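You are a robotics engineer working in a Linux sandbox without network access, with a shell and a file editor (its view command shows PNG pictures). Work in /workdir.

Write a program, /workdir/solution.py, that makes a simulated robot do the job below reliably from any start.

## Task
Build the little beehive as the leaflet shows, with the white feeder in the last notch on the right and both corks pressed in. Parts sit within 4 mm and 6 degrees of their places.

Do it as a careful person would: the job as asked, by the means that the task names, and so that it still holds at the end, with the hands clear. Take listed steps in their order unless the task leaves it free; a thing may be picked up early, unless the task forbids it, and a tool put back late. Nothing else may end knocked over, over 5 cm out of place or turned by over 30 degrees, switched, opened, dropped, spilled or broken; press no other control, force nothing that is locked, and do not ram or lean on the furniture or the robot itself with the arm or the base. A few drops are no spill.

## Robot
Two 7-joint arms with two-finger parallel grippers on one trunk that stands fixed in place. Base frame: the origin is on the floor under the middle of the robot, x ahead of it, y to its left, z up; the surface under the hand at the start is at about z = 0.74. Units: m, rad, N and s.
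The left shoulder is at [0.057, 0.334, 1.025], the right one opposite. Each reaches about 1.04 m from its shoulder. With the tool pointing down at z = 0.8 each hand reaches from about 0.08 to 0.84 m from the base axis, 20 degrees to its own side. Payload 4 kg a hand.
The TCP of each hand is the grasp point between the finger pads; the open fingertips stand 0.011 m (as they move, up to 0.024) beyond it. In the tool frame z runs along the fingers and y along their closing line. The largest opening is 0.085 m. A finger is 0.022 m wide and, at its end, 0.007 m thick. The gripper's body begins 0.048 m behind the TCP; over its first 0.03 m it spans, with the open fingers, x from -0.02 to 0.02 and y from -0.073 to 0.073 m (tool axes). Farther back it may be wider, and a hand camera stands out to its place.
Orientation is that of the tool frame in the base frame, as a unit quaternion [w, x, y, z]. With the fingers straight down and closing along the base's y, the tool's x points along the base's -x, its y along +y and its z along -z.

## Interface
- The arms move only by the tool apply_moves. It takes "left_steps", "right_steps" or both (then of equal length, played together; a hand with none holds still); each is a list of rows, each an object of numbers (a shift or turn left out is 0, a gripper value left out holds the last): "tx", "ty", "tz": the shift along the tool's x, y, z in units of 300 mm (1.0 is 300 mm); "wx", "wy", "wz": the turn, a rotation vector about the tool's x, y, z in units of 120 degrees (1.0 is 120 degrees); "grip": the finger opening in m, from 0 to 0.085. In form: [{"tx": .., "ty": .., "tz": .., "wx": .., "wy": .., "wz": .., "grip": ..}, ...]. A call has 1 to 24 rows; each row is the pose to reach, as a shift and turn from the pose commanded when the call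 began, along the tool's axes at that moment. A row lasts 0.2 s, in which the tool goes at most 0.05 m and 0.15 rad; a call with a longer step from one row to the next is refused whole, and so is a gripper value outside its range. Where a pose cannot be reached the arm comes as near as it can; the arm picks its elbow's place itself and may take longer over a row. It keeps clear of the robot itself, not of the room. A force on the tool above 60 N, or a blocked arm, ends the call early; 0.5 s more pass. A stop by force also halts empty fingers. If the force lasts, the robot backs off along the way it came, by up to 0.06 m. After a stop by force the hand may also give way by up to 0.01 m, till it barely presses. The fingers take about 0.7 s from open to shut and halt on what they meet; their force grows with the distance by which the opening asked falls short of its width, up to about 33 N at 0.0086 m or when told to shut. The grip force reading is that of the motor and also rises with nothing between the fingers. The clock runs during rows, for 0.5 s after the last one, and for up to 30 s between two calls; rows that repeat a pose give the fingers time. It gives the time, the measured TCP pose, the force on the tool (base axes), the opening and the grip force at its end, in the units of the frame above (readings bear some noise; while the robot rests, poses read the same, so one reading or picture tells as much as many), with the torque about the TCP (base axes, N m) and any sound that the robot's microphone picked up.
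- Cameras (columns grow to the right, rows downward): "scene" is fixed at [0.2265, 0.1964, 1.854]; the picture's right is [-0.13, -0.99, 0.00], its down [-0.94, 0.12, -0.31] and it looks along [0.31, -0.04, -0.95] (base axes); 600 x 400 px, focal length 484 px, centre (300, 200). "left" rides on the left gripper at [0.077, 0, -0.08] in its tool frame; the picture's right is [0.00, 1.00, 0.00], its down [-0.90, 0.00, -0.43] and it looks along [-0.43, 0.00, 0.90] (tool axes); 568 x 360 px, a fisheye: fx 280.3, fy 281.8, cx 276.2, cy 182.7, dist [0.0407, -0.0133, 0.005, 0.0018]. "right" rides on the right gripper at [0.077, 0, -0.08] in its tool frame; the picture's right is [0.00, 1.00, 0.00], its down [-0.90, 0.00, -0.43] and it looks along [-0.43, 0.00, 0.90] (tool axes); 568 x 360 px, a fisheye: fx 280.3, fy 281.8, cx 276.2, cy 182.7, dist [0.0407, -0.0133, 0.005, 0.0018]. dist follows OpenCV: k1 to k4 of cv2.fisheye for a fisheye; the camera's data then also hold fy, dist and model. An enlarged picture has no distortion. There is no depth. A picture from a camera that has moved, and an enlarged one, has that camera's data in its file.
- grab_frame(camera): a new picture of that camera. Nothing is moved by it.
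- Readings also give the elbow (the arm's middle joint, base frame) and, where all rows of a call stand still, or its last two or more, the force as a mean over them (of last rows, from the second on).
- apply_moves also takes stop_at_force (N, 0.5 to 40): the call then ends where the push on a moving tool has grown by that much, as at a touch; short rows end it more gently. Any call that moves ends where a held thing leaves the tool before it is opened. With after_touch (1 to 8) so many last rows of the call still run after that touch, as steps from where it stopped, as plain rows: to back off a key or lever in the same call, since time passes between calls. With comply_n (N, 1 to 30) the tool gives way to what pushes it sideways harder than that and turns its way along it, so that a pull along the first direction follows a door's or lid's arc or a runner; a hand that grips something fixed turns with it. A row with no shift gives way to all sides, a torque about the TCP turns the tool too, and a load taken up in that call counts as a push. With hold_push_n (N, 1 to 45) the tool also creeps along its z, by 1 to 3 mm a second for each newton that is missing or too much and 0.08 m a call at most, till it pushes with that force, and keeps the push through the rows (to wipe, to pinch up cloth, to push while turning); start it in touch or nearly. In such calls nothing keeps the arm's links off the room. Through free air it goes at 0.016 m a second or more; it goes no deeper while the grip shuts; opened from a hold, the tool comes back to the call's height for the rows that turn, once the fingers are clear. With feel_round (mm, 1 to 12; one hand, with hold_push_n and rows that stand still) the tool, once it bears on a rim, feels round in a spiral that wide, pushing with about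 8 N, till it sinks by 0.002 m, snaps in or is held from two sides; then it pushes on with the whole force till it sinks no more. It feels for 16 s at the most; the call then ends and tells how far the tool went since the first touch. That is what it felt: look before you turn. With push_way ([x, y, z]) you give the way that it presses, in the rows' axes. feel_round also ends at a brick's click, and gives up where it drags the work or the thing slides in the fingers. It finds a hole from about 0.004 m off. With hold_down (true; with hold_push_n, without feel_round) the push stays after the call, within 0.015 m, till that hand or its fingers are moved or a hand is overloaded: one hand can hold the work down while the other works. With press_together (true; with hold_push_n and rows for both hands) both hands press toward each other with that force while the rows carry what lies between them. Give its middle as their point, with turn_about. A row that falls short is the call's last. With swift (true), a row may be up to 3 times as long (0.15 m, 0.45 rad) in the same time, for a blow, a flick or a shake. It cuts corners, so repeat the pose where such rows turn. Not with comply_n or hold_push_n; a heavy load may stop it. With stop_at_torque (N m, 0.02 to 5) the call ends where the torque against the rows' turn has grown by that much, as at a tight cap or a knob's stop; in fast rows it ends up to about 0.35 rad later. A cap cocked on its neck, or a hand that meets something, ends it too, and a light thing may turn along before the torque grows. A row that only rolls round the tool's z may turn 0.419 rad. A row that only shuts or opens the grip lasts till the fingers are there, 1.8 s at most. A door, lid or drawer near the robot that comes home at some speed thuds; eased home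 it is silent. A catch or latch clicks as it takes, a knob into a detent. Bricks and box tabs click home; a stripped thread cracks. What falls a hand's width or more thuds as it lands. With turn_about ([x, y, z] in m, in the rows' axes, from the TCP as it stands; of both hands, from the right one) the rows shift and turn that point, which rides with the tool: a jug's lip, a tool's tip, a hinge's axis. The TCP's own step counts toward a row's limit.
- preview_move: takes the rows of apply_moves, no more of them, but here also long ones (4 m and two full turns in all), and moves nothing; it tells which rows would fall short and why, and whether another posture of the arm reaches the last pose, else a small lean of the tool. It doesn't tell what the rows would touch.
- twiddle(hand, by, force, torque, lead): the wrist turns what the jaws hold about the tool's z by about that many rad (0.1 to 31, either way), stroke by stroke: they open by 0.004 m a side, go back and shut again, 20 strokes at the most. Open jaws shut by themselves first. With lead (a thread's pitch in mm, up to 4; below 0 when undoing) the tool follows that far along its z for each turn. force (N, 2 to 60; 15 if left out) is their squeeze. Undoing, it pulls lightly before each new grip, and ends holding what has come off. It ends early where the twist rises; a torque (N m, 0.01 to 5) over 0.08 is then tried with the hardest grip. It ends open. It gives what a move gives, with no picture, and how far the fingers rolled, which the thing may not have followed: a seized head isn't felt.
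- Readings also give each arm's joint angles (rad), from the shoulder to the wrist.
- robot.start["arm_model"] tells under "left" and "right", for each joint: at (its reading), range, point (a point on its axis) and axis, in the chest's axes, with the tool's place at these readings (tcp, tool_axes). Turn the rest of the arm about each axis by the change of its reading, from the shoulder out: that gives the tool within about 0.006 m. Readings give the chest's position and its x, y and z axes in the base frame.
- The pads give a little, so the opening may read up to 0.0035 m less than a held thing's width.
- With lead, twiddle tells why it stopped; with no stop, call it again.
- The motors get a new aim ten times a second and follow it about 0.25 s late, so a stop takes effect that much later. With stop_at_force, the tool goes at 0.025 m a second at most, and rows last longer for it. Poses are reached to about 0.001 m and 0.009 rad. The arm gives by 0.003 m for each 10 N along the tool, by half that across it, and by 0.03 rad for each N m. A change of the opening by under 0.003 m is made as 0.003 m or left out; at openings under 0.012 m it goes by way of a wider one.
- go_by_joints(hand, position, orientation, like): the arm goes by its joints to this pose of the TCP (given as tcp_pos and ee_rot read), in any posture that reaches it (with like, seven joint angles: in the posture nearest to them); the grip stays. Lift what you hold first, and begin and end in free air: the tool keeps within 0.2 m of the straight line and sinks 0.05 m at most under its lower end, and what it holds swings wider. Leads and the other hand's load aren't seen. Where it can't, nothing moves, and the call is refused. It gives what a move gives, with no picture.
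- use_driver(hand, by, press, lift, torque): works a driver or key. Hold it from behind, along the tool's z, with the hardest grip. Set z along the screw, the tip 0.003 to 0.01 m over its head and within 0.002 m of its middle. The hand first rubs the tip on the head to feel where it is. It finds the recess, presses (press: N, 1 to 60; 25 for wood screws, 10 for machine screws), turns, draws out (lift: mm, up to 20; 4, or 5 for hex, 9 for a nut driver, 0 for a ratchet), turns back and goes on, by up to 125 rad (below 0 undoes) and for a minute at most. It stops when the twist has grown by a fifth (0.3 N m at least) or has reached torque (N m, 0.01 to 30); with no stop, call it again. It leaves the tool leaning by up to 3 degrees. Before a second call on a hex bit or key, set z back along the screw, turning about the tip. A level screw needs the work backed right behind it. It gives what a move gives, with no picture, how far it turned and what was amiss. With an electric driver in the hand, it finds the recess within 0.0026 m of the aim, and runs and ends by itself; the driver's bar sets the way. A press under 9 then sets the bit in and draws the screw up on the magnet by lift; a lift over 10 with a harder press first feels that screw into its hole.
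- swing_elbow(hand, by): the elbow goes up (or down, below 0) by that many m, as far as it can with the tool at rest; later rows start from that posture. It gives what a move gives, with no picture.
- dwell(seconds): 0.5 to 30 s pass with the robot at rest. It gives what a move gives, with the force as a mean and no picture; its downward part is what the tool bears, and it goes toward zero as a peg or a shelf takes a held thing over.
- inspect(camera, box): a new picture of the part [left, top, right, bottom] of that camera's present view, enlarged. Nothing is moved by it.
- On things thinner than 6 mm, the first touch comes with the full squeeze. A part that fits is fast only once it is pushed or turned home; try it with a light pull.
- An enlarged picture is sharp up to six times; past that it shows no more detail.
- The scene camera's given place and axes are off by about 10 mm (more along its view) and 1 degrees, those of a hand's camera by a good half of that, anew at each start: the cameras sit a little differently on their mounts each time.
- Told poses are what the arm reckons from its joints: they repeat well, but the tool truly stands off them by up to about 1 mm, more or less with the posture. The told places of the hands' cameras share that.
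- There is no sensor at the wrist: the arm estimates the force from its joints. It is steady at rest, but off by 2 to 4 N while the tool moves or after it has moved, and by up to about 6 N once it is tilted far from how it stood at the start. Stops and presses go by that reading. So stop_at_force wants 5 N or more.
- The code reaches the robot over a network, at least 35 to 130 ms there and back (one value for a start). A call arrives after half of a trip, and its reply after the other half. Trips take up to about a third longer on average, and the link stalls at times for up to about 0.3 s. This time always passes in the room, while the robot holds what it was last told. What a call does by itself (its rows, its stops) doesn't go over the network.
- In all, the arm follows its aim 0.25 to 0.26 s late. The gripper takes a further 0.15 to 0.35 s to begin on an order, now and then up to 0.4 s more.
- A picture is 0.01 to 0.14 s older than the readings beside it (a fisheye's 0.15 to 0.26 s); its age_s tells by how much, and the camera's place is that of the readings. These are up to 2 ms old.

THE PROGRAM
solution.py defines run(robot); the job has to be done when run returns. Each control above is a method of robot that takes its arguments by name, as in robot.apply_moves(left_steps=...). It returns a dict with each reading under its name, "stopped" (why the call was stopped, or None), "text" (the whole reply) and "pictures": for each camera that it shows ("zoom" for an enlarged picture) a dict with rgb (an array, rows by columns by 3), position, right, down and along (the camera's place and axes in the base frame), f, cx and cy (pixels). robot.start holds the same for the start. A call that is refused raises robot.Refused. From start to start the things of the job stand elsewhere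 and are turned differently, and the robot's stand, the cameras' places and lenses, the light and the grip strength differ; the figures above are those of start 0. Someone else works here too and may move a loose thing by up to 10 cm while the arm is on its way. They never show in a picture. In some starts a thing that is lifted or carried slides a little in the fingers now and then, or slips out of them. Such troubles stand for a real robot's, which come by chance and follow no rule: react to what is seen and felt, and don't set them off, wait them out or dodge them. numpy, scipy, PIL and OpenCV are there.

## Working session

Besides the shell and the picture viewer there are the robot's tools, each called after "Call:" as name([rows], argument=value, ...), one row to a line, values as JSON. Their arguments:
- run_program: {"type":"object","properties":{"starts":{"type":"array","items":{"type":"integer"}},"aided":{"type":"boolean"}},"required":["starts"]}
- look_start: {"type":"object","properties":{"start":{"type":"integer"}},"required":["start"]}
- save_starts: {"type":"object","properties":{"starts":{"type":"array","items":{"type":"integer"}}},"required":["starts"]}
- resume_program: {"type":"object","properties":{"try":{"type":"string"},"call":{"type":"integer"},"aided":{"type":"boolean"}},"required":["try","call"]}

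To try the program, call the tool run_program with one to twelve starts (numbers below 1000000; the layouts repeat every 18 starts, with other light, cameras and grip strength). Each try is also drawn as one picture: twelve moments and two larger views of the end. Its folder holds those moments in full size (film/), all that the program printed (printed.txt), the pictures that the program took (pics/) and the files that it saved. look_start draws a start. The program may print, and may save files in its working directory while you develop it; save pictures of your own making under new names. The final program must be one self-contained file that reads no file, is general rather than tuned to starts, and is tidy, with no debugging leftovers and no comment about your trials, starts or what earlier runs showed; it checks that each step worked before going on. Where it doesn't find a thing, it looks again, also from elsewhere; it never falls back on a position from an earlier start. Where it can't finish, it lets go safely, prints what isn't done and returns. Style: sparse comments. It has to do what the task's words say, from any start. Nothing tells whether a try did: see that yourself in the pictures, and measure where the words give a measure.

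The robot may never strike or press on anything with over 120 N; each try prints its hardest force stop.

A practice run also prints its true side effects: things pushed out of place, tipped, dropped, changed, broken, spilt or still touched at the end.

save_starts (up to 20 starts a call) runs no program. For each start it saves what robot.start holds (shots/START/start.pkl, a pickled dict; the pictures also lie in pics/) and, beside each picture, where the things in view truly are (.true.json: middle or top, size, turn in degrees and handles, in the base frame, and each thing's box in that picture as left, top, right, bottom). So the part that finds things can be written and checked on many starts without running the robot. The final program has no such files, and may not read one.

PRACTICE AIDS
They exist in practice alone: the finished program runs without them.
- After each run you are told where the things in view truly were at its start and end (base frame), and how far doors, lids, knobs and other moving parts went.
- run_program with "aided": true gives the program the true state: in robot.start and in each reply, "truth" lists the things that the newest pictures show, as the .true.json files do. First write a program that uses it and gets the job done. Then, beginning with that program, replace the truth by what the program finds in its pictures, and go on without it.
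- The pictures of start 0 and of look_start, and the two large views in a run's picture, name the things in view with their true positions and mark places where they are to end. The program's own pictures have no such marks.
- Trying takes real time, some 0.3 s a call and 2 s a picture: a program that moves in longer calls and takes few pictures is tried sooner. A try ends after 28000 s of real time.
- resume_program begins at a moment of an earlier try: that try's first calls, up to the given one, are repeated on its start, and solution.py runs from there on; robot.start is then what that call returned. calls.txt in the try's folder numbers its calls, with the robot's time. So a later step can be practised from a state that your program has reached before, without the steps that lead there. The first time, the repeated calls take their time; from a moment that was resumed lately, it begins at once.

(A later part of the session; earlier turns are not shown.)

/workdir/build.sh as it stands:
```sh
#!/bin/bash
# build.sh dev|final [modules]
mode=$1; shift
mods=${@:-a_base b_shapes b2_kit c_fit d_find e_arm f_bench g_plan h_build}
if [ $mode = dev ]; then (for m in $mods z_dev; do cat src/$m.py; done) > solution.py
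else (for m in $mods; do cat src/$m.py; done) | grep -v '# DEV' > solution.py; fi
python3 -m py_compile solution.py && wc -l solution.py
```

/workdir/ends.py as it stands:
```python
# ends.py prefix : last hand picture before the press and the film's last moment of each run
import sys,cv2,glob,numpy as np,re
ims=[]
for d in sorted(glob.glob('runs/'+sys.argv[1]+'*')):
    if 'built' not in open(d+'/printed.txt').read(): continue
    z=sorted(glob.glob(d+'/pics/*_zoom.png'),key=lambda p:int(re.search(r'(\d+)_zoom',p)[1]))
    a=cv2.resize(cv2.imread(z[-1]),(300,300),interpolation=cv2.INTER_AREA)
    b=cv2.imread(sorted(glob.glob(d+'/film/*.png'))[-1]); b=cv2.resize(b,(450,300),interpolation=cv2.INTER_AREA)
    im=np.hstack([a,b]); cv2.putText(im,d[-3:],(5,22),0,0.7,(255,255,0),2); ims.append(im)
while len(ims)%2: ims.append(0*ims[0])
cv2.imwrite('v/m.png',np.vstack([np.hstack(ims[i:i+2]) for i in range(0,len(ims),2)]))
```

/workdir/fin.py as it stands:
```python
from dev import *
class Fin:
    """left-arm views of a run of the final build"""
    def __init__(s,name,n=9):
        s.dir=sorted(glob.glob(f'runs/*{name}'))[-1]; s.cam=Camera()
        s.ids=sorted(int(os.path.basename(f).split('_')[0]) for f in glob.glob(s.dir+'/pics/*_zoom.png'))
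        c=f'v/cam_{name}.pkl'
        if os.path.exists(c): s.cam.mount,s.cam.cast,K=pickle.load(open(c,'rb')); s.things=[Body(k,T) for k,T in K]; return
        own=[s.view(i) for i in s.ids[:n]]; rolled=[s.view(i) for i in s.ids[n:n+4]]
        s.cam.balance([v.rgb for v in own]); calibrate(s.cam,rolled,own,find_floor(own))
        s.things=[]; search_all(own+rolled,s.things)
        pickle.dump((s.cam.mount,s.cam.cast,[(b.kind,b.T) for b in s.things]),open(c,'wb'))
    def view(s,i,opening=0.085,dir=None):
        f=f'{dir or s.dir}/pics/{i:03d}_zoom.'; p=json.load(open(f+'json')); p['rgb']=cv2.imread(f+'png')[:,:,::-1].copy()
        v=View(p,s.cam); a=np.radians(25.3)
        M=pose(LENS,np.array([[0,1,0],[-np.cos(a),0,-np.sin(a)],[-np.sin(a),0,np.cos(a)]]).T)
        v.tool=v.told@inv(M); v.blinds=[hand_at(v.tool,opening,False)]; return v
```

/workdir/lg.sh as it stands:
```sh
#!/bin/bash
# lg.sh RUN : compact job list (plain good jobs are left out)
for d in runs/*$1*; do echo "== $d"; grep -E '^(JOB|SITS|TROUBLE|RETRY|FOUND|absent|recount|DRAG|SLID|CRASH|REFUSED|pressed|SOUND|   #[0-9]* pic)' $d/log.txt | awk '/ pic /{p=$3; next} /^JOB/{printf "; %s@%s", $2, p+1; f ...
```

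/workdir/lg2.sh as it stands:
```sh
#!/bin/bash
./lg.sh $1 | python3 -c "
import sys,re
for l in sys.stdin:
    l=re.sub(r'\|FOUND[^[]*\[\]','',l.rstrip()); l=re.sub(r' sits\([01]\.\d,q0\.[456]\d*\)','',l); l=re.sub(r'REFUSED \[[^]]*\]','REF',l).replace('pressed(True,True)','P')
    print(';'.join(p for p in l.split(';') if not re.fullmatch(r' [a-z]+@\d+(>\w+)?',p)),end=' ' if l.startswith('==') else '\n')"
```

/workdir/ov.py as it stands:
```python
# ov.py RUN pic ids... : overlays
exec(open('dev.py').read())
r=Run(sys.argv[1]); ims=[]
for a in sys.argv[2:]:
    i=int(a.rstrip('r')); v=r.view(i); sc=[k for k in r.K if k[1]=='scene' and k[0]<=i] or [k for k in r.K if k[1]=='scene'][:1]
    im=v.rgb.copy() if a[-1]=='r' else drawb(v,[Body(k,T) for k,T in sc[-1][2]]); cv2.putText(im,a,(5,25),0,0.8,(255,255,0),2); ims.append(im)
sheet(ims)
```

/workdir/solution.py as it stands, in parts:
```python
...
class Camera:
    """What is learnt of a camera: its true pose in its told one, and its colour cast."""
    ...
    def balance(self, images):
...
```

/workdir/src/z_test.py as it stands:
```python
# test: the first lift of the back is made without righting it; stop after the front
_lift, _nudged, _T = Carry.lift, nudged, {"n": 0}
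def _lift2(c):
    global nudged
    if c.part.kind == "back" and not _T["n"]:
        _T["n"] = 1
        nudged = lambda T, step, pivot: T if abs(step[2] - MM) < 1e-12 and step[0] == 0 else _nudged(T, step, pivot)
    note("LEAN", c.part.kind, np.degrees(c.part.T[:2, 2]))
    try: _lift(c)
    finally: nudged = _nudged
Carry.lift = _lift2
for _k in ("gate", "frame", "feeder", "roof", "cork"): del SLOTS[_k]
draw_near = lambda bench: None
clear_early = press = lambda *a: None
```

```bash
cd /workdir && cat > t86.py <<'E'
from fin import *
r=Fin('028_start281'); L=r.cam.mount; F=[b for b in r.things if b.kind=='floor'][0].T
r.cam=Camera(); own=[r.view(i) for i in r.ids[13:18]]; rolled=[r.view(i) for i in r.ids[18:22]]
r.cam.balance([v.rgb for v in own]); calibrate(r.cam,rolled,own,F)
open('src/z_test2.py','w').write(f'''_M = [np.array({L.tolist()}), np.array({r.cam.mount.tolist()})]
find_floor = lambda views: np.array({F.tolist()})
def calibrate(camera, rolled, others, floor):
    camera.mount = _M.pop(0); return floor
''')
E
timeout 200 python3 t86.py; ./build.sh dev; cat src/z_test.py src/z_test2.py >> solution.py; python3 -m py_compile solution.py
```

```text
calibrated 4 1 [    1.3     1.2    -4.9     3.5    -4.5     1.3   539.7    73.7 -1706.5    -0.      0.4     0.4     0.3    -1.8     0.6] 0.78
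2379 solution.py
```

Call:
resume_program(try="028_start281", call=447)

```text
start 281: the program ran to its end; ended at 1048 s after 153 calls; force stops 0; side effects: none; picture: runs/030_start281/film.png
truly, at the start (base frame, m): hive floor middle [0.523, 0.077, 0.753], turned -98.0 degrees; floor screen middle [0.311, 0.123, 0.748], turned -84.0 degrees; corner post middle [0.651, 0.464, 0.807], turned 134.0 degrees; corner post middle [0.417, 0.522, 0.807], turned -72.0 degrees; corner post middle [0.5, 0.56, 0.807], turned 152.0 degrees; corner post middle [0.432, 0.284, 0.807], turned -27.0 degrees; hive front middle [0.321, 0.405, 0.796], turned -87.0 degrees; hive back middle [0.474, 0.413, 0.796], turned -87.0 degrees; hive side middle [0.374, 0.408, 0.796], turned -87.0 degrees; hive side middle [0.424, 0.41, 0.796], turned -87.0 degrees; entrance gate middle [0.759, 0.19, 0.743], turned 148.0 degrees; comb frame middle [0.373, -0.15, 0.804], turned -88.0 degrees; comb frame middle [0.374, -0.19, 0.804], turned -88.0 degrees; comb frame middle [0.375, -0.23, 0.804], turned -88.0 degrees; comb frame middle [0.376, -0.27, 0.804], turned -88.0 degrees; comb frame middle [0.378, -0.31, 0.804], turned -88.0 degrees
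truly, at the end (base frame, m): hive floor middle [0.523, 0.077, 0.753], turned -98.0 degrees; floor screen middle [0.541, 0.075, 0.768], turned -98.0 degrees; corner post middle [0.595, -0.031, 0.819], turned 82.0 degrees; corner post middle [0.487, 0.18, 0.819], turned -98.0 degrees; corner post middle [0.622, 0.161, 0.819], turned 172.0 degrees; corner post middle [0.46, -0.012, 0.819], turned -8.0 degrees; hive front middle [0.467, 0.084, 0.816], turned -98.0 degrees; hive back middle [0.611, 0.065, 0.816], turned -98.0 degrees; hive side middle [0.526, -0.025, 0.816], turned 172.0 degrees; hive side middle [0.555, 0.173, 0.816], turned -8.0 degrees; entrance gate middle [0.759, 0.19, 0.743], turned 148.0 degrees; comb frame middle [0.373, -0.15, 0.804], turned -88.0 degrees; comb frame middle [0.374, -0.19, 0.804], turned -88.0 degrees; comb frame middle [0.375, -0.23, 0.804], turned -88.0 degrees; comb frame middle [0.376, -0.27, 0.804], turned -88.0 degrees; comb frame middle [0.378, -0.31, 0.804], turned -88.0 degrees
The hive is built.
```

```bash
cd /workdir && grep -v "^   #\|^search\|^   h" runs/030_start281/log.txt | cut -c1-170; awk '/^LEAN/{n=7} n-->0' runs/030_start281/log.txt | cut -c1-170
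```

```text
recount []
FOUND roof 0.63 stand 0.00 frame 0.62 feeder 0.61 rack 0.62 side 0.63 side 0.62 []
JOB post [0.621 0.162 0.808] to floor left 1.6 0.03 [0. 0.]
spot post 0.69 [-0.2  0.3 11.1] [ 0.1 -0.1 -0.7]
recount []
JOB back [0.477 0.414 0.796] to floor left 1.2 0.012 [6. 0.]
spot back 0.92 [ 0.7 -1.2  0.8] [ 0.1 -0.1  0. ]
spot back 0.92 [-0.2  0.1  0. ] [-0.1 -0.  -0. ]
LEAN back [5.827 0.251]
holder rack back 0.54 0.0 [ 0.  0. 45.] [ 0. -0. -0.]
   down -0.7197619876667671
SITS back 0.8 0.86 989.8 [ 0.1  0.5 -0.6] [-0.   0.  -0.2]
JOB front [0.32  0.407 0.796] to floor left 1.4 0.012 [0. 0.]
spot front 0.92 [ 0.  -1.6  0.5] [ 0. -0.  0.]
spot front 0.89 [-0.   0.   0.2] [ 0.  -0.1 -0. ]
LEAN front [ 0.327 -0.134]
holder rack front 0.58 0.0 [ 0.  0. 45.] [ 0. -0. -0.]
   down -0.6812876780312171
SITS front 1.2 0.9 1041.2 [-0.1  0.1 -1.2] [-0.   0.2 -0.2]
LEAN back [5.827 0.251]
   #89 956s/283 l move stop_at_f=12 [481.1 413.5 880.5] F [ 1.6 -0.1 -2.8] o 0.0119
   #90 pic 38
holder rack back 0.54 0.0 [ 0.  0. 45.] [ 0. -0. -0.]
   #91 958s/286 l move [481.  413.1 991.1] F [ 1.2  1.7 -2.4] o 0.0119
   #92 961s/289 l jgo [ 610.6   65.  1074.9] F [ 1.4  2.  -1.4] o 0.0119 q [ 0.44  0.81 -0.04  0.54  0.03  1.8   1.25]
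   #93 962s/290 l move [ 611.    65.3 1005.7] F [ 1.1 -0.5 -1.2] o 0.0119
LEAN front [ 0.327 -0.134]
   #125 1009s/351 l move stop_at_f=12 [322.  404.9 880.7] F [ 2.1  0.1 -4.3] o 0.0119
   #126 pic 51
holder rack front 0.58 0.0 [ 0.  0. 45.] [ 0. -0. -0.]
   #127 1011s/354 l move [322.3 405.5 991.4] F [ 0.6 -0.5 -2.8] o 0.0119
   #128 1014s/358 l jgo [ 470.4   84.6 1040.3] F [ 0.9  1.8 -3. ] o 0.0119 q [ 0.52  0.42 -0.04  1.34  0.02  1.39  1.16]
   #129 1015s/358 l move [ 470.5   84.1 1007.1] F [ 0.8  1.5 -0.1] o 0.0119
```

```bash
cd /workdir && timeout 100 python3 ov.py 030_start281 38 51 38r; sed -i 's/nudged = lambda T, step, pivot: T if/nudged = lambda T, step, pivot: _nudged(T, -0.25 * step, pivot) if/' src/z_test.py; ./build.sh dev; cat src/z_test.py src/z_test2.py >> solution.py; python3 -m py_compile solution.py
```

```text
2379 solution.py
```

View /workdir/v/m.png

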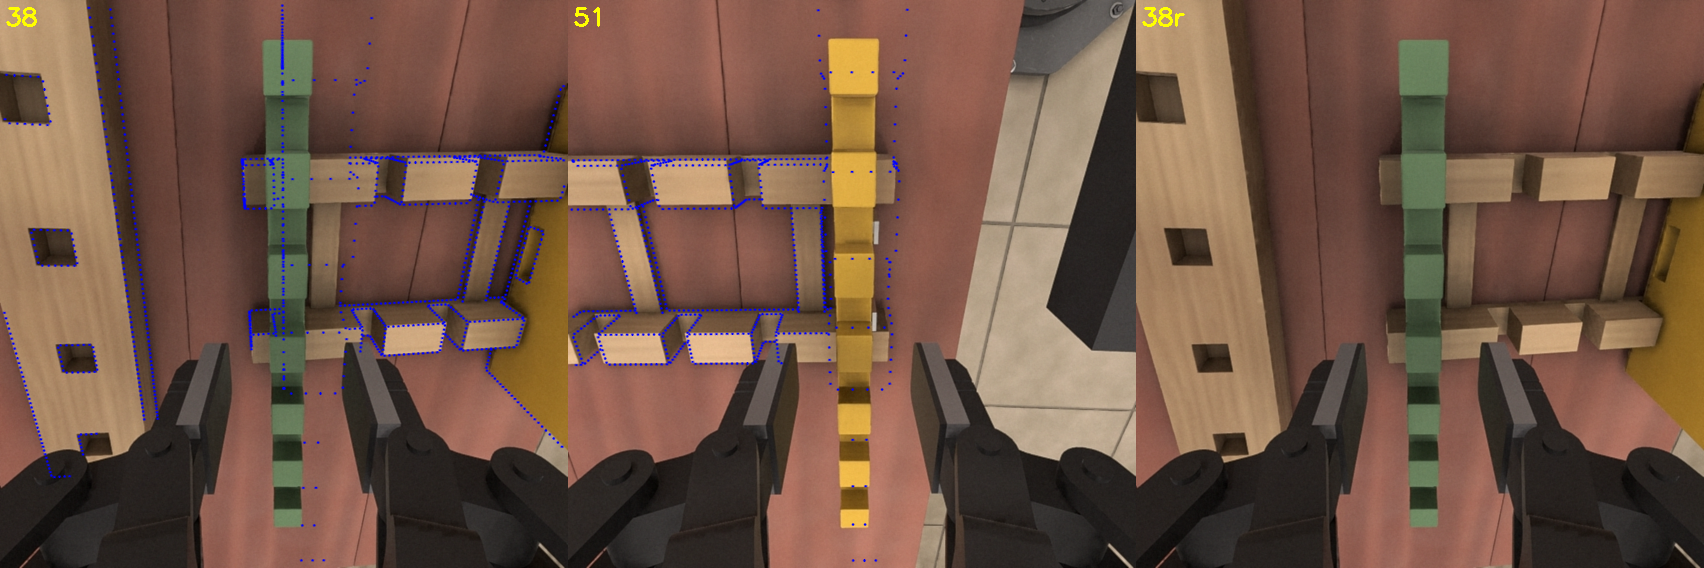

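Call:
resume_program(try="028_start281", call=447)

```text
start 281: the program ran to its end; ended at 1128 s after 193 calls; force stops 0; side effects: none; picture: runs/031_start281/film.png
truly, at the start (base frame, m): hive floor middle [0.523, 0.077, 0.753], turned -98.0 degrees; floor screen middle [0.311, 0.123, 0.748], turned -84.0 degrees; corner post middle [0.651, 0.464, 0.807], turned 134.0 degrees; corner post middle [0.417, 0.522, 0.807], turned -72.0 degrees; corner post middle [0.5, 0.56, 0.807], turned 152.0 degrees; corner post middle [0.432, 0.284, 0.807], turned -27.0 degrees; hive front middle [0.321, 0.405, 0.796], turned -87.0 degrees; hive back middle [0.474, 0.413, 0.796], turned -87.0 degrees; hive side middle [0.374, 0.408, 0.796], turned -87.0 degrees; hive side middle [0.424, 0.41, 0.796], turned -87.0 degrees; entrance gate middle [0.759, 0.19, 0.743], turned 148.0 degrees; comb frame middle [0.373, -0.15, 0.804], turned -88.0 degrees; comb frame middle [0.374, -0.19, 0.804], turned -88.0 degrees; comb frame middle [0.375, -0.23, 0.804], turned -88.0 degrees; comb frame middle [0.376, -0.27, 0.804], turned -88.0 degrees; comb frame middle [0.378, -0.31, 0.804], turned -88.0 degrees
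truly, at the end (base frame, m): hive floor middle [0.523, 0.077, 0.753], turned -98.0 degrees; floor screen middle [0.541, 0.075, 0.768], turned -98.0 degrees; corner post middle [0.595, -0.031, 0.819], turned 82.0 degrees; corner post middle [0.487, 0.18, 0.819], turned -98.0 degrees; corner post middle [0.622, 0.161, 0.819], turned 172.0 degrees; corner post middle [0.46, -0.012, 0.819], turned -8.0 degrees; hive front middle [0.468, 0.084, 0.816], turned -98.0 degrees; hive back middle [0.612, 0.064, 0.816], turned -98.0 degrees; hive side middle [0.527, -0.025, 0.816], turned 172.0 degrees; hive side middle [0.555, 0.173, 0.816], turned -8.0 degrees; entrance gate middle [0.759, 0.19, 0.743], turned 148.0 degrees; comb frame middle [0.373, -0.15, 0.804], turned -88.0 degrees; comb frame middle [0.374, -0.19, 0.804], turned -88.0 degrees; comb frame middle [0.375, -0.23, 0.804], turned -88.0 degrees; comb frame middle [0.376, -0.27, 0.804], turned -88.0 degrees; comb frame middle [0.378, -0.31, 0.804], turned -88.0 degrees
The hive is built.
```

```bash
cd /workdir && grep -v "^   #\|^search\|^   h" runs/031_start281/log.txt | cut -c1-170; awk '/^LEAN/{n=9} n-->0' runs/031_start281/log.txt | cut -c1-170
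```

```text
recount []
FOUND stand 0.00 frame 0.64 feeder 0.61 rack 0.63 side 0.65 side 0.61 []
JOB post [0.621 0.162 0.808] to floor left 1.7 0.03 [0. 0.]
spot post 0.66 [-0.3 -0.2 11. ] [-0.2  0.1 -0.4]
recount []
JOB back [0.477 0.414 0.796] to floor left 1.2 0.012 [6. 0.]
spot back 0.93 [ 0.6 -1.2  0.6] [ 0.2 -0.  -0. ]
spot back 0.93 [-0.   0.3  0.1] [-0. -0. -0.]
LEAN back [5.824 0.232]
holder rack back 0.06 0.77 [ 1.2 -2.5 47.9] [ 0.3  0.6 -0.1]
TROUBLE the back sticks in its holder
recount []
recount []
JOB back [0.476 0.414 0.796] to floor left 1.2 0.012 [5. 0.]
spot back 0.94 [ 0.9 -1.1  0.9] [-0.2 -0.1  0.1]
spot back 0.88 [-0.  -0.   0.1] [-0.1 -0.  -0. ]
LEAN back [4.853 0.375]
holder rack back 0.75 0.0 [ 0.  0. 45.] [ 0. -0.  0.]
   down -0.1336756395364791
SITS back 0.8 0.86 1058.2 [ 0.1 -0.8 -0.2] [ 0.  0. -0.]
JOB front [0.321 0.407 0.797] to floor left 1.4 0.012 [1. 0.]
spot front 0.93 [ 0.6 -1.6 -0.2] [ 0.2 -0.4  1. ]
spot front 0.91 [0.2 0.2 0.1] [ 0.1 -0.1  0. ]
LEAN front [ 0.245 -0.079]
holder rack front 0.74 0.0 [ 0.  0. 45.] [ 0. -0.  0.]
   down -0.7247787339466072
SITS front 1.0 0.89 1121.0 [-0.2 -0.  -1. ] [-0.   0.2  0. ]
LEAN back [5.824 0.232]
   #89 959s/271 l move stop_at_f=12 [483.8 413.7 880.6] F [-0.4  1.6 -6.1] o 0.0119
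   #90 pic 38
holder rack back 0.06 0.77 [ 1.2 -2.5 47.9] [ 0.3  0.6 -0.1]
   #91 962s/278 l move stop_at_f=7.0 [483.5 414.1 836.3] F [ 1.5  0.9 -1.9] o 0.0119 STOP stopped in row 10 (left hand): the force on the tool changed
   #92 964s/280 l grip 0.036 [483.6 414.1 836.3] F [ 1.5  0.6 -0.6] o 0.0363
   #93 966s/281 l move stop_at_f=10 [487.7 413.6 866. ] F [-0.2  0.4 -0.8] o 0.0363
   #94 967s/283 l move [494.7 414.2 925.7] F [ 0.6  1.2 -1.5] o 0.0363
   #95 969s/284 l grip 0.085 [494.8 414.1 925.6] F [ 0.7  1.2 -1.4] o 0.0851
LEAN back [4.853 0.375]
   #125 1024s/343 l move stop_at_f=12 [474.5 412.8 882.8] F [ 1.8  0.5 -3.9] o 0.0119
   #126 pic 51
holder rack back 0.75 0.0 [ 0.  0. 45.] [ 0. -0.  0.]
   #127 1026s/348 l move [474.6 412.6 993.2] F [ 1.  -0.3 -2.7] o 0.0119
   #128 1030s/355 l jgo [ 610.4   64.  1041.4] F [ 0.8  1.  -2.9] o 0.0119 q [ 0.45  0.78  0.01  0.7  -0.01  1.66 -1.87]
   #129 1031s/356 l move [ 610.1   64.4 1005.7] F [ 1.2 -0.2 -3.4] o 0.0119
   #130 pic 52
   host 0.79 [0.4 0.  0.2] [ 0.  -0.1  0.1]
LEAN front [ 0.245 -0.079]
   #161 1085s/426 l move stop_at_f=12 [325.1 405.6 880.8] F [ 2.2  0.8 -4. ] o 0.0119
   #162 pic 64
holder rack front 0.74 0.0 [ 0.  0. 45.] [ 0. -0.  0.]
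   #163 1087s/430 l move [324.6 405.1 990.9] F [ 1.1  0.9 -2.9] o 0.0119
   #164 1090s/434 l jgo [ 470.4   84.3 1041.2] F [ 1.4  2.  -3.8] o 0.0119 q [ 0.51  0.42 -0.04  1.34  0.02  1.39  1.16]
   #165 1091s/435 l move [ 470.8   85.2 1005.8] F [ 1.7 -0.3 -2.2] o 0.0119
   #166 pic 65
   host 0.68 [ 0.1 -0.2  0. ] [-0. -0. -0.]
```

```bash
cd /workdir && ./build.sh dev; df -h . | tail -1
```

```text
2379 solution.py
/dev/vda        252G   13G   69G  16% /
```

Call:
run_program(starts=[286,287,288,289,290,291,292,293,294,295])

```text
start 286: the program ran to its end; ended at 1335 s after 783 calls; force stops 0; side effects: none; picture: runs/032_start286/film.png
truly, at the start (base frame, m): hive floor middle [0.621, 0.107, 0.753], turned 87.0 degrees; floor screen middle [0.408, 0.117, 0.748], turned 47.0 degrees; corner post middle [0.544, 0.578, 0.807], turned 151.0 degrees; corner post middle [0.61, 0.605, 0.807], turned -68.0 degrees; corner post middle [0.719, 0.359, 0.807], turned -133.0 degrees; corner post middle [0.468, 0.485, 0.807], turned -101.0 degrees; hive front middle [0.395, 0.317, 0.796], turned -80.0 degrees; hive back middle [0.546, 0.343, 0.796], turned -80.0 degrees; hive side middle [0.447, 0.326, 0.796], turned -80.0 degrees; hive side middle [0.497, 0.335, 0.796], turned -80.0 degrees; entrance gate middle [0.704, 0.5, 0.743], turned -4.0 degrees; comb frame middle [0.409, -0.122, 0.804], turned -92.0 degrees; comb frame middle [0.408, -0.162, 0.804], turned -92.0 degrees; comb frame middle [0.406, -0.202, 0.804], turned -92.0 degrees; comb frame middle [0.404, -0.242, 0.804], turned -92.0 degrees; comb frame middle [0.402, -0.282, 0.804], turned -92.0 degrees
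truly, at the end (base frame, m): hive floor middle [0.621, 0.107, 0.753], turned 87.0 degrees; floor screen middle [0.603, 0.108, 0.768], turned 86.0 degrees; corner post middle [0.665, 0.007, 0.819], turned 87.0 degrees; corner post middle [0.529, 0.015, 0.819], turned -3.0 degrees; corner post middle [0.677, 0.201, 0.819], turned 177.0 degrees; corner post middle [0.541, 0.209, 0.819], turned -94.0 degrees; hive front middle [0.677, 0.104, 0.816], turned 87.0 degrees; hive back middle [0.532, 0.112, 0.816], turned -93.0 degrees; hive side middle [0.609, 0.208, 0.816], turned -3.0 degrees; hive side middle [0.597, 0.008, 0.816], turned 177.0 degrees; entrance gate middle [0.69, 0.103, 0.8], turned 87.0 degrees; comb frame middle [0.599, 0.038, 0.834], turned -93.0 degrees; comb frame middle [0.6, 0.066, 0.834], turned -93.0 degrees; comb frame middle [0.603, 0.094, 0.834], turned -93.0 degrees; hive roof middle [0.603, 0.108, 0.89], turned -93.0 degrees; feed hole cork middle [0.632, 0.036, 0.899], turned 2.0 degrees
The hive is built.

start 287: the program ran to its end; ended at 1742 s after 1026 calls; force stops 0; side effects: none; picture: runs/032_start287/film.png
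truly, at the start (base frame, m): hive floor middle [0.651, -0.063, 0.753], turned -89.0 degrees; floor screen middle [0.442, 0.049, 0.748], turned -93.0 degrees; corner post middle [0.679, 0.185, 0.823], turned 92.0 degrees; corner post middle [0.74, 0.097, 0.807], turned -105.0 degrees; corner post middle [0.776, 0.341, 0.807], turned -163.0 degrees; corner post middle [0.761, 0.405, 0.807], turned 159.0 degrees; hive front middle [0.442, 0.316, 0.796], turned -118.0 degrees; hive back middle [0.577, 0.243, 0.796], turned -118.0 degrees; hive side middle [0.489, 0.291, 0.796], turned -118.0 degrees; hive side middle [0.533, 0.267, 0.796], turned -118.0 degrees; entrance gate middle [0.532, 0.107, 0.743], turned 102.0 degrees; comb frame middle [0.456, -0.244, 0.804], turned -90.0 degrees; comb frame middle [0.456, -0.284, 0.804], turned -90.0 degrees; comb frame middle [0.456, -0.324, 0.804], turned -90.0 degrees; comb frame middle [0.456, -0.364, 0.804], turned -90.0 degrees; comb frame middle [0.456, -0.404, 0.804], turned -90.0 degrees
truly, at the end (base frame, m): hive floor middle [0.651, -0.063, 0.753], turned -89.0 degrees; floor screen middle [0.669, -0.062, 0.768], turned -89.0 degrees; corner post middle [0.739, -0.158, 0.819], turned 91.0 degrees; corner post middle [0.599, 0.033, 0.819], turned -89.0 degrees; corner post middle [0.735, 0.036, 0.819], turned -178.0 degrees; corner post middle [0.603, -0.161, 0.819], turned 1.0 degrees; hive front middle [0.595, -0.064, 0.816], turned -89.0 degrees; hive back middle [0.74, -0.061, 0.816], turned -89.0 degrees; hive side middle [0.672, -0.163, 0.816], turned -179.0 degrees; hive side middle [0.668, 0.038, 0.816], turned -179.0 degrees; entrance gate middle [0.583, -0.064, 0.8], turned -89.0 degrees; comb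 frame middle [0.669, -0.02, 0.834], turned -89.0 degrees; comb frame middle [0.669, -0.048, 0.834], turned -89.0 degrees; comb frame middle [0.67, -0.076, 0.834], turned -89.0 degrees; comb frame middle [0.67, -0.105, 0.834], turned -89.0 degrees; comb frame middle [0.668, 0.008, 0.834], turned 91.0 degrees
The hive is built.

start 288: the program ran to its end; ended at 1371 s after 745 calls; force stops 0; side effects: none; picture: runs/032_start288/film.png
truly, at the start (base frame, m): hive floor middle [0.605, 0.081, 0.753], turned -179.0 degrees; floor screen middle [0.426, 0.103, 0.748], turned -97.0 degrees; corner post middle [0.571, 0.518, 0.807], turned -38.0 degrees; corner post middle [0.378, 0.358, 0.807], turned -165.0 degrees; corner post middle [0.735, 0.544, 0.807], turned 83.0 degrees; corner post middle [0.482, 0.496, 0.807], turned -48.0 degrees; hive front middle [0.454, 0.358, 0.796], turned -95.0 degrees; hive back middle [0.606, 0.346, 0.796], turned -95.0 degrees; hive side middle [0.507, 0.353, 0.796], turned -95.0 degrees; hive side middle [0.557, 0.349, 0.796], turned -95.0 degrees; entrance gate middle [0.656, -0.062, 0.749], turned 88.0 degrees; comb frame middle [0.461, -0.131, 0.804], turned -90.0 degrees; comb frame middle [0.461, -0.171, 0.804], turned -90.0 degrees; comb frame middle [0.461, -0.211, 0.804], turned -90.0 degrees; comb frame middle [0.461, -0.251, 0.804], turned -90.0 degrees; comb frame middle [0.46, -0.291, 0.804], turned -90.0 degrees
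truly, at the end (base frame, m): hive floor middle [0.605, 0.081, 0.753], turned -179.0 degrees; floor screen middle [0.606, 0.063, 0.768], turned -180.0 degrees; corner post middle [0.51, -0.006, 0.819], turned 1.0 degrees; corner post middle [0.702, 0.132, 0.819], turned -179.0 degrees; corner post middle [0.704, -0.004, 0.819], turned 91.0 degrees; corner post middle [0.508, 0.13, 0.819], turned -89.0 degrees; hive front middle [0.606, 0.137, 0.816], turned -179.0 degrees; hive back middle [0.607, -0.008, 0.816], turned -180.0 degrees; hive side middle [0.706, 0.063, 0.816], turned -89.0 degrees; hive side middle [0.506, 0.061, 0.816], turned -90.0 degrees; entrance gate middle [0.606, 0.149, 0.8], turned -179.0 degrees; comb frame middle [0.677, 0.063, 0.834], turned -179.0 degrees; comb frame middle [0.648, 0.063, 0.834], turned 0.0 degrees; comb frame middle [0.62, 0.063, 0.834], turned -179.0 degrees; comb frame middle [0.593, 0.063, 0.834], turned -179.0 degrees; comb frame middle [0.564, 0.063, 0.834], turned 1.0 degrees
The hive is built.

start 289: the program ran to its end; ended at 1376 s after 784 calls; force stops 0; side effects: none; picture: runs/032_start289/film.png
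truly, at the start (base frame, m): hive floor middle [0.552, 0.1, 0.753], turned -90.0 degrees; floor screen middle [0.384, 0.123, 0.748], turned -79.0 degrees; corner post middle [0.584, 0.543, 0.807], turned -177.0 degrees; corner post middle [0.469, 0.27, 0.807], turned -31.0 degrees; corner post middle [0.556, 0.477, 0.755], turned -74.0 degrees; corner post middle [0.439, 0.601, 0.755], turned 91.0 degrees; hive front middle [0.364, 0.377, 0.796], turned -92.0 degrees; hive back middle [0.517, 0.369, 0.796], turned -91.0 degrees; hive side middle [0.417, 0.375, 0.796], turned -92.0 degrees; hive side middle [0.467, 0.373, 0.796], turned -92.0 degrees; entrance gate middle [0.727, 0.162, 0.743], turned 175.0 degrees; comb frame middle [0.41, -0.092, 0.804], turned -85.0 degrees; comb frame middle [0.414, -0.132, 0.804], turned -85.0 degrees; comb frame middle [0.417, -0.172, 0.804], turned -85.0 degrees; comb frame middle [0.42, -0.211, 0.804], turned -85.0 degrees; comb frame middle [0.424, -0.251, 0.804], turned -85.0 degrees
truly, at the end (base frame, m): hive floor middle [0.552, 0.1, 0.753], turned -90.0 degrees; floor screen middle [0.57, 0.1, 0.768], turned -90.0 degrees; corner post middle [0.638, 0.197, 0.819], turned -179.0 degrees; corner post middle [0.502, 0.197, 0.819], turned -90.0 degrees; corner post middle [0.502, 0.003, 0.819], turned 0.0 degrees; corner post middle [0.638, 0.003, 0.819], turned 90.0 degrees; hive front middle [0.497, 0.1, 0.816], turned -90.0 degrees; hive back middle [0.642, 0.1, 0.816], turned -90.0 degrees; hive side middle [0.571, 0.2, 0.816], turned 180.0 degrees; hive side middle [0.571, -0.001, 0.816], turned -180.0 degrees; entrance gate middle [0.484, 0.1, 0.8], turned -90.0 degrees; comb frame middle [0.571, 0.17,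 0.834], turned -90.0 degrees; comb frame middle [0.571, 0.142, 0.834], turned -90.0 degrees; comb frame middle [0.57, 0.114, 0.834], turned -90.0 degrees; comb frame middle [0.571, 0.087, 0.834], turned -90.0 degrees; comb frame middle [0.571, 0.058, 0.834], turned -90.0 degrees
The hive is built.

start 290: the program ran to its end; ended at 1402 s after 781 calls; force stops 0; side effects: none; picture: runs/032_start290/film.png
truly, at the start (base frame, m): hive floor middle [0.502, 0.05, 0.753], turned -90.0 degrees; floor screen middle [0.342, 0.116, 0.748], turned -88.0 degrees; corner post middle [0.642, 0.25, 0.807], turned 161.0 degrees; corner post middle [0.482, 0.515, 0.807], turned -80.0 degrees; corner post middle [0.657, 0.457, 0.807], turned 169.0 degrees; corner post middle [0.653, 0.363, 0.807], turned 42.0 degrees; hive front middle [0.359, 0.312, 0.796], turned -80.0 degrees; hive back middle [0.51, 0.337, 0.796], turned -80.0 degrees; hive side middle [0.412, 0.321, 0.796], turned -80.0 degrees; hive side middle [0.461, 0.329, 0.796], turned -80.0 degrees; entrance gate middle [0.73, 0.047, 0.743], turned 144.0 degrees; comb frame middle [0.352, -0.129, 0.804], turned -92.0 degrees; comb frame middle [0.35, -0.169, 0.804], turned -92.0 degrees; comb frame middle [0.348, -0.209, 0.804], turned -92.0 degrees; comb frame middle [0.347, -0.249, 0.804], turned -92.0 degrees; comb frame middle [0.345, -0.289, 0.804], turned -92.0 degrees
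truly, at the end (base frame, m): hive floor middle [0.502, 0.05, 0.753], turned -90.0 degrees; floor screen middle [0.52, 0.05, 0.768], turned -90.0 degrees; corner post middle [0.588, 0.147, 0.819], turned -180.0 degrees; corner post middle [0.452, 0.147, 0.819], turned -90.0 degrees; corner post middle [0.588, -0.047, 0.819], turned 90.0 degrees; corner post middle [0.452, -0.047, 0.819], turned 0.0 degrees; hive front middle [0.446, 0.05, 0.816], turned -90.0 degrees; hive back middle [0.591, 0.05, 0.816], turned -90.0 degrees; hive side middle [0.52, 0.15, 0.816], turned 180.0 degrees; hive side middle [0.52, -0.05, 0.816], turned 180.0 degrees; entrance gate middle [0.433, 0.05, 0.8], turned -90.0 degrees; comb frame middle [0.52, 0.12, 0.834], turned -90.0 degrees; comb frame middle [0.52, 0.091, 0.834], turned -90.0 degrees; comb frame middle [0.52, 0.064, 0.834], turned -90.0 degrees; comb frame middle [0.52, 0.036, 0.834], turned -90.0 degrees; comb frame middle [0.52, 0.008, 0.834], turned -90.0 degrees
The hive is built.

start 291: the program ran to its end; ended at 1436 s after 771 calls; force stops 0; side effects: none; picture: runs/032_start291/film.png
truly, at the start (base frame, m): hive floor middle [0.558, -0.031, 0.753], turned -88.0 degrees; floor screen middle [0.379, 0.011, 0.748], turned -97.0 degrees; corner post middle [0.697, 0.438, 0.807], turned 93.0 degrees; corner post middle [0.542, 0.452, 0.807], turned 42.0 degrees; corner post middle [0.511, 0.396, 0.807], turned 88.0 degrees; corner post middle [0.449, 0.155, 0.807], turned -15.0 degrees; hive front middle [0.393, 0.287, 0.796], turned -96.0 degrees; hive back middle [0.546, 0.271, 0.796], turned -96.0 degrees; hive side middle [0.446, 0.282, 0.796], turned -96.0 degrees; hive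 side middle [0.496, 0.277, 0.796], turned -96.0 degrees; entrance gate middle [0.344, 0.25, 0.743], turned -1.0 degrees; comb frame middle [0.397, -0.233, 0.804], turned -86.0 degrees; comb frame middle [0.4, -0.272, 0.804], turned -86.0 degrees; comb frame middle [0.403, -0.312, 0.804], turned -86.0 degrees; comb frame middle [0.406, -0.352, 0.804], turned -86.0 degrees; comb frame middle [0.409, -0.392, 0.804], turned -86.0 degrees
truly, at the end (base frame, m): hive floor middle [0.558, -0.031, 0.753], turned -88.0 degrees; floor screen middle [0.576, -0.03, 0.768], turned -88.0 degrees; corner post middle [0.511, -0.129, 0.819], turned 1.0 degrees; corner post middle [0.505, 0.065, 0.819], turned -88.0 degrees; corner post middle [0.641, 0.069, 0.819], turned -178.0 degrees; corner post middle [0.647, -0.125, 0.819], turned 92.0 degrees; hive front middle [0.502, -0.032, 0.816], turned -88.0 degrees; hive back middle [0.647, -0.028, 0.816], turned -88.0 degrees; hive side middle [0.579, -0.13, 0.816], turned -179.0 degrees; hive side middle [0.574, 0.07, 0.816], turned -178.0 degrees; entrance gate middle [0.49, -0.032, 0.8], turned -88.0 degrees; comb frame middle [0.575, 0.04, 0.834], turned -88.0 degrees; comb frame middle [0.575, 0.012, 0.834], turned -88.0 degrees; comb frame middle [0.576, -0.015, 0.834], turned -89.0 degrees; comb frame middle [0.576, -0.043, 0.834], turned -88.0 degrees; comb frame middle [0.577, -0.071, 0.834], turned -88.0 degrees
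The hive is built.

start 292: the program ran to its end; ended at 1394 s after 756 calls; force stops 0; side effects: none; picture: runs/032_start292/film.png
truly, at the start (base frame, m): hive floor middle [0.669, 0.018, 0.753], turned -85.0 degrees; floor screen middle [0.471, 0.056, 0.748], turned -179.0 degrees; corner post middle [0.903, 0.347, 0.755], turned 39.0 degrees; corner post middle [0.532, 0.458, 0.807], turned -168.0 degrees; corner post middle [0.596, 0.203, 0.807], turned 106.0 degrees; corner post middle [0.676, 0.575, 0.807], turned 15.0 degrees; hive front middle [0.451, 0.349, 0.796], turned -91.0 degrees; hive back middle [0.605, 0.347, 0.796], turned -91.0 degrees; hive side middle [0.505, 0.349, 0.796], turned -91.0 degrees; hive side middle [0.555, 0.348, 0.796], turned -91.0 degrees; entrance gate middle [0.413, 0.191, 0.743], turned 49.0 degrees; comb frame middle [0.446, -0.128, 0.804], turned -88.0 degrees; comb frame middle [0.448, -0.168, 0.804], turned -88.0 degrees; comb frame middle [0.449, -0.208, 0.804], turned -88.0 degrees; comb frame middle [0.45, -0.248, 0.804], turned -88.0 degrees; comb frame middle [0.451, -0.288, 0.804], turned -88.0 degrees
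truly, at the end (base frame, m): hive floor middle [0.67, 0.018, 0.753], turned -85.0 degrees; floor screen middle [0.688, 0.019, 0.768], turned -85.0 degrees; corner post middle [0.764, -0.072, 0.819], turned 95.0 degrees; corner post middle [0.612, 0.11, 0.819], turned -85.0 degrees; corner post middle [0.747, 0.122, 0.819], turned -175.0 degrees; corner post middle [0.628, -0.083, 0.819], turned 5.0 degrees; hive front middle [0.614, 0.013, 0.816], turned -85.0 degrees; hive back middle [0.758, 0.026, 0.816], turned -85.0 degrees; hive side middle [0.697, -0.081, 0.816], turned -175.0 degrees; hive side middle [0.68, 0.119, 0.816], turned -175.0 degrees; entrance gate middle [0.602, 0.011, 0.8], turned -85.0 degrees; comb frame middle [0.683, 0.089, 0.834], turned -85.0 degrees; comb frame middle [0.684, 0.062, 0.834], turned -85.0 degrees; comb frame middle [0.686, 0.034, 0.834], turned -85.0 degrees; comb frame middle [0.689, 0.006, 0.834], turned -85.0 degrees; comb frame middle [0.691, -0.023, 0.834], turned -85.0 degrees
The hive is built.

start 293: the program ran to its end; ended at 1437 s after 835 calls; force stops 0; side effects: none; picture: runs/032_start293/film.png
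truly, at the start (base frame, m): hive floor middle [0.544, -0.054, 0.753], turned -89.0 degrees; floor screen middle [0.381, -0.073, 0.748], turned -87.0 degrees; corner post middle [0.699, 0.411, 0.807], turned -32.0 degrees; corner post middle [0.741, 0.263, 0.755], turned -80.0 degrees; corner post middle [0.693, 0.229, 0.807], turned 88.0 degrees; corner post middle [0.476, 0.109, 0.807], turned -179.0 degrees; hive front middle [0.367, 0.235, 0.796], turned -93.0 degrees; hive back middle [0.52, 0.229, 0.796], turned -93.0 degrees; hive side middle [0.42, 0.233, 0.796], turned -93.0 degrees; hive side middle [0.47, 0.231, 0.796], turned -93.0 degrees; entrance gate middle [0.716, -0.002, 0.743], turned 29.0 degrees; comb frame middle [0.4, -0.292, 0.804], turned -91.0 degrees; comb frame middle [0.399, -0.332, 0.804], turned -91.0 degrees; comb frame middle [0.398, -0.372, 0.804], turned -91.0 degrees; comb frame middle [0.398, -0.412, 0.804], turned -91.0 degrees; comb frame middle [0.397, -0.452, 0.804], turned -91.0 degrees
truly, at the end (base frame, m): hive floor middle [0.544, -0.054, 0.753], turned -89.0 degrees; floor screen middle [0.562, -0.054, 0.768], turned -89.0 degrees; corner post middle [0.492, 0.042, 0.819], turned -88.0 degrees; corner post middle [0.632, -0.149, 0.819], turned 91.0 degrees; corner post middle [0.496, -0.152, 0.819], turned 1.0 degrees; corner post middle [0.629, 0.045, 0.819], turned -179.0 degrees; hive front middle [0.489, -0.055, 0.816], turned -89.0 degrees; hive back middle [0.633, -0.052, 0.816], turned -89.0 degrees; hive side middle [0.565, -0.154, 0.816], turned -179.0 degrees; hive side middle [0.561, 0.046, 0.816], turned -179.0 degrees; entrance gate middle [0.476, -0.056, 0.8], turned -89.0 degrees; comb frame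 middle [0.561, 0.017, 0.834], turned -89.0 degrees; comb frame middle [0.562, -0.067, 0.834], turned -89.0 degrees; comb frame middle [0.564, -0.096, 0.834], turned -89.0 degrees; comb frame middle [0.562, -0.039, 0.834], turned -89.0 degrees; comb frame middle [0.562, -0.012, 0.834], turned -89.0 degrees
The hive is built.

start 294: the program ran to its end; ended at 1411 s after 812 calls; force stops 0; side effects: none; picture: runs/032_start294/film.png
truly, at the start (base frame, m): hive floor middle [0.493, 0.01, 0.753], turned -91.0 degrees; floor screen middle [0.315, -0.016, 0.748], turned -92.0 degrees; corner post middle [0.552, 0.319, 0.77], turned -75.0 degrees; corner post middle [0.431, 0.423, 0.807], turned 91.0 degrees; corner post middle [0.53, 0.466, 0.807], turned -49.0 degrees; corner post middle [0.652, -0.04, 0.807], turned -120.0 degrees; hive front middle [0.317, 0.303, 0.796], turned -101.0 degrees; hive back middle [0.467, 0.273, 0.796], turned -101.0 degrees; hive side middle [0.369, 0.292, 0.796], turned -101.0 degrees; hive side middle [0.418, 0.283, 0.796], turned -101.0 degrees; entrance gate middle [0.536, 0.269, 0.743], turned -133.0 degrees; comb frame middle [0.362, -0.223, 0.804], turned -92.0 degrees; comb frame middle [0.361, -0.263, 0.804], turned -92.0 degrees; comb frame middle [0.359, -0.303, 0.804], turned -92.0 degrees; comb frame middle [0.357, -0.343, 0.804], turned -92.0 degrees; comb frame middle [0.355, -0.383, 0.804], turned -92.0 degrees
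truly, at the end (base frame, m): hive floor middle [0.493, 0.01, 0.753], turned -91.0 degrees; floor screen middle [0.51, 0.01, 0.768], turned -91.0 degrees; corner post middle [0.577, -0.088, 0.819], turned 89.0 degrees; corner post middle [0.441, -0.085, 0.819], turned -1.0 degrees; corner post middle [0.581, 0.106, 0.819], turned 179.0 degrees; corner post middle [0.445, 0.108, 0.819], turned -91.0 degrees; hive front middle [0.437, 0.012, 0.816], turned -91.0 degrees; hive back middle [0.582, 0.009, 0.816], turned -91.0 degrees; hive side middle [0.513, 0.11, 0.816], turned 179.0 degrees; hive side middle [0.509, -0.09, 0.816], turned 179.0 degrees; entrance gate middle [0.425, 0.012, 0.8], turned -91.0 degrees; comb frame middle [0.512, 0.08, 0.834], turned -91.0 degrees; comb frame middle [0.511, 0.053, 0.834], turned -91.0 degrees; comb frame middle [0.511, 0.024, 0.834], turned -91.0 degrees; comb frame middle [0.511, -0.003, 0.834], turned -91.0 degrees; comb frame middle [0.51, -0.031, 0.834], turned -91.0 degrees
The hive is built.

start 295: the program ran to its end; ended at 1408 s after 793 calls; force stops 0; side effects: none; picture: runs/032_start295/film.png
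truly, at the start (base frame, m): hive floor middle [0.564, 0.079, 0.753], turned -91.0 degrees; floor screen middle [0.378, 0.098, 0.748], turned -177.0 degrees; corner post middle [0.484, 0.545, 0.807], turned -59.0 degrees; corner post middle [0.587, 0.6, 0.807], turned -95.0 degrees; corner post middle [0.725, 0.224, 0.807], turned 87.0 degrees; corner post middle [0.708, 0.01, 0.807], turned 74.0 degrees; hive front middle [0.389, 0.364, 0.796], turned -99.0 degrees; hive back middle [0.541, 0.341, 0.796], turned -99.0 degrees; hive side middle [0.442, 0.356, 0.796], turned -99.0 degrees; hive side middle [0.491, 0.348, 0.796], turned -99.0 degrees; entrance gate middle [0.763, 0.466, 0.743], turned -18.0 degrees; comb frame middle [0.41, -0.111, 0.804], turned -93.0 degrees; comb frame middle [0.408, -0.151, 0.804], turned -93.0 degrees; comb frame middle [0.406, -0.191, 0.804], turned -93.0 degrees; comb frame middle [0.404, -0.231, 0.804], turned -93.0 degrees; comb frame middle [0.402, -0.27, 0.804], turned -93.0 degrees
truly, at the end (base frame, m): hive floor middle [0.564, 0.079, 0.753], turned -91.0 degrees; floor screen middle [0.582, 0.08, 0.768], turned 90.0 degrees; corner post middle [0.515, 0.177, 0.819], turned -90.0 degrees; corner post middle [0.652, 0.175, 0.819], turned 179.0 degrees; corner post middle [0.513, -0.017, 0.819], turned -2.0 degrees; corner post middle [0.65, -0.019, 0.819], turned 89.0 degrees; hive front middle [0.509, 0.08, 0.816], turned -91.0 degrees; hive back middle [0.654, 0.078, 0.816], turned -90.0 degrees; hive side middle [0.584, 0.179, 0.816], turned 179.0 degrees; hive side middle [0.582, -0.021, 0.816], turned 179.0 degrees; entrance gate middle [0.496, 0.08, 0.8], turned -91.0 degrees; comb frame middle [0.584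, 0.149, 0.834], turned -91.0 degrees; comb frame middle [0.584, 0.121, 0.834], turned -91.0 degrees; comb frame middle [0.583, 0.093, 0.834], turned -91.0 degrees; comb frame middle [0.583, 0.065, 0.834], turned -91.0 degrees; comb frame middle [0.582, 0.038, 0.834], turned -91.0 degrees
The hive is built.
```

```bash
cd /workdir; timeout 60 ./lg2.sh 032_ | cut -c1-600; grep -h "^holder" runs/032_*/log.txt | awk '{print $2,$3,$4,$5}' | sort -k3 -n | head -24 | tr '\n' ';'; echo; grep -h "^holder" runs/032_*/log.txt | wc -l; timeout 60 python3 ends.py 032_
```

```text
== runs/032_start286  ; front@109 |recount [] |DRAG [-0.    0.11  0.  ] |recount []; gate@145>front slid(-0,4,-1°) RETRY(15) slid(-0,-1,-0°) sits(2.6,q0.6); cork@240>roof P P
== runs/032_start287  ; screen@22 |TROUBLE the screen is not where it was |recount []; post@53 slid(-2,4,-0°) slid(1,-3,0°); side@68 slid(-3,9,0°); side@82 slid(-2,6,0°); back@95 slid(-3,6,-0°); gate@135>strip RETRY(25) slid(1,1,1°) RETRY(26) slid(0,-0,-0°) RETRY(26) slid(0,-0,1°) RETRY(27) slid(-0,-0,1°) slid(0,-0,-2°) RETRY(27) slid(0,-0,-1°) RETRY(26) slid(-0,0,1°) RETRY(27) slid(-0,-0,-1°) slid(-2,3,2°) RETRY(25) slid(-5,7,2°) RETRY(16) slid(1,-0,-1°) slid(-1,1,12°) RETRY(19) |TROUBLE the gate does not go in slid(2,-1,-2°) |recount [] |recount []; gate@214>strip slid(-0,0,3°); frame@245 |S
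== runs/032_start288  ; gate@22>table slid(-2,4,-1°) slid(1,-2,0°); side@65 slid(0,4,-0°); frame@164 slid(-0,3,-0°); cork@218>roof |TROUBLE the cork is not where it was |recount []; cork@225>roof P P
== runs/032_start289  ; gate@140>front |REF; cork@231>roof P P
== runs/032_start290  ; screen@22 slid(0,4,-0°); gate@129>rack slid(-3,1,-0°); frame@177 slid(0,4,-0°); cork@226>roof slid(-1,4,0°); cork@233>roof P P
== runs/032_start291  ; post@53 slid(-0,6,0°); back@89 slid(-1,7,-0°); front@102 slid(0,3,-0°) |recount [] |DRAG [-0.02  -0.035  0.   ] |recount []; frame@158 slid(-0,8,0°); frame@169 slid(0,5,0°); cork@219>roof P P
== runs/032_start292  ; front@108 slid(0,4,-0°) slid(-0,-3,0°); roof@199 slid(2,3,0°) slid(-2,-4,-0°); cork@219>roof P P
== runs/032_start293  ; post@55 slid(-0,22,-0°); gate@136>rack |REF; gate@145>front sits(3.0,q0.66); frame@186 |absent ['feeder'] |recount []; frame@191 |TROUBLE a part slipped out |recount []; cork@243>roof P P
== runs/032_start294  ; post@54 slid(1,21,2°); side@77 slid(0,13,-0°); gate@135>strip slid(-5,3,-1°) RETRY(11) slid(-1,0,-0°); gate@150>front |REF slid(-1,2,4°); frame@189 slid(0,4,0°); cork@240>roof P P
== runs/032_start295  ; screen@22 slid(-0,4,0°); post@36 slid(0,3,0°); side@63 |TROUBLE a part slipped out |recount []; gate@136>front sits(2.6,q0.68); frame@174 |TROUBLE a part slipped out |recount []; roof@207 |TROUBLE a part slipped out |recount []; cork@232>roof slid(2,-4,1°) P P
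rack gate 0.66 0.0;rack back 0.7 0.0;rack front 0.73 0.0;rack front 0.75 0.0;rack front 0.75 0.0;rack back 0.76 0.0;rack back 0.76 0.0;rack side 0.76 0.0;strip gate 0.76 0.0;rack back 0.77 0.0;rack front 0.77 0.0;rack front 0.77 0.0;rack gate 0.77 0.0;rack side 0.77 0.0;rack side 0.77 0.0;rack back 0.78 0.0;rack back 0.78 0.0;rack back 0.78 0.0;rack side 0.78 0.0;rack side 0.78 0.0;rack front 0.79 0.0;rack front 0.79 0.0;rack side 0.79 0.0;rack side 0.79 0.0;
52
```

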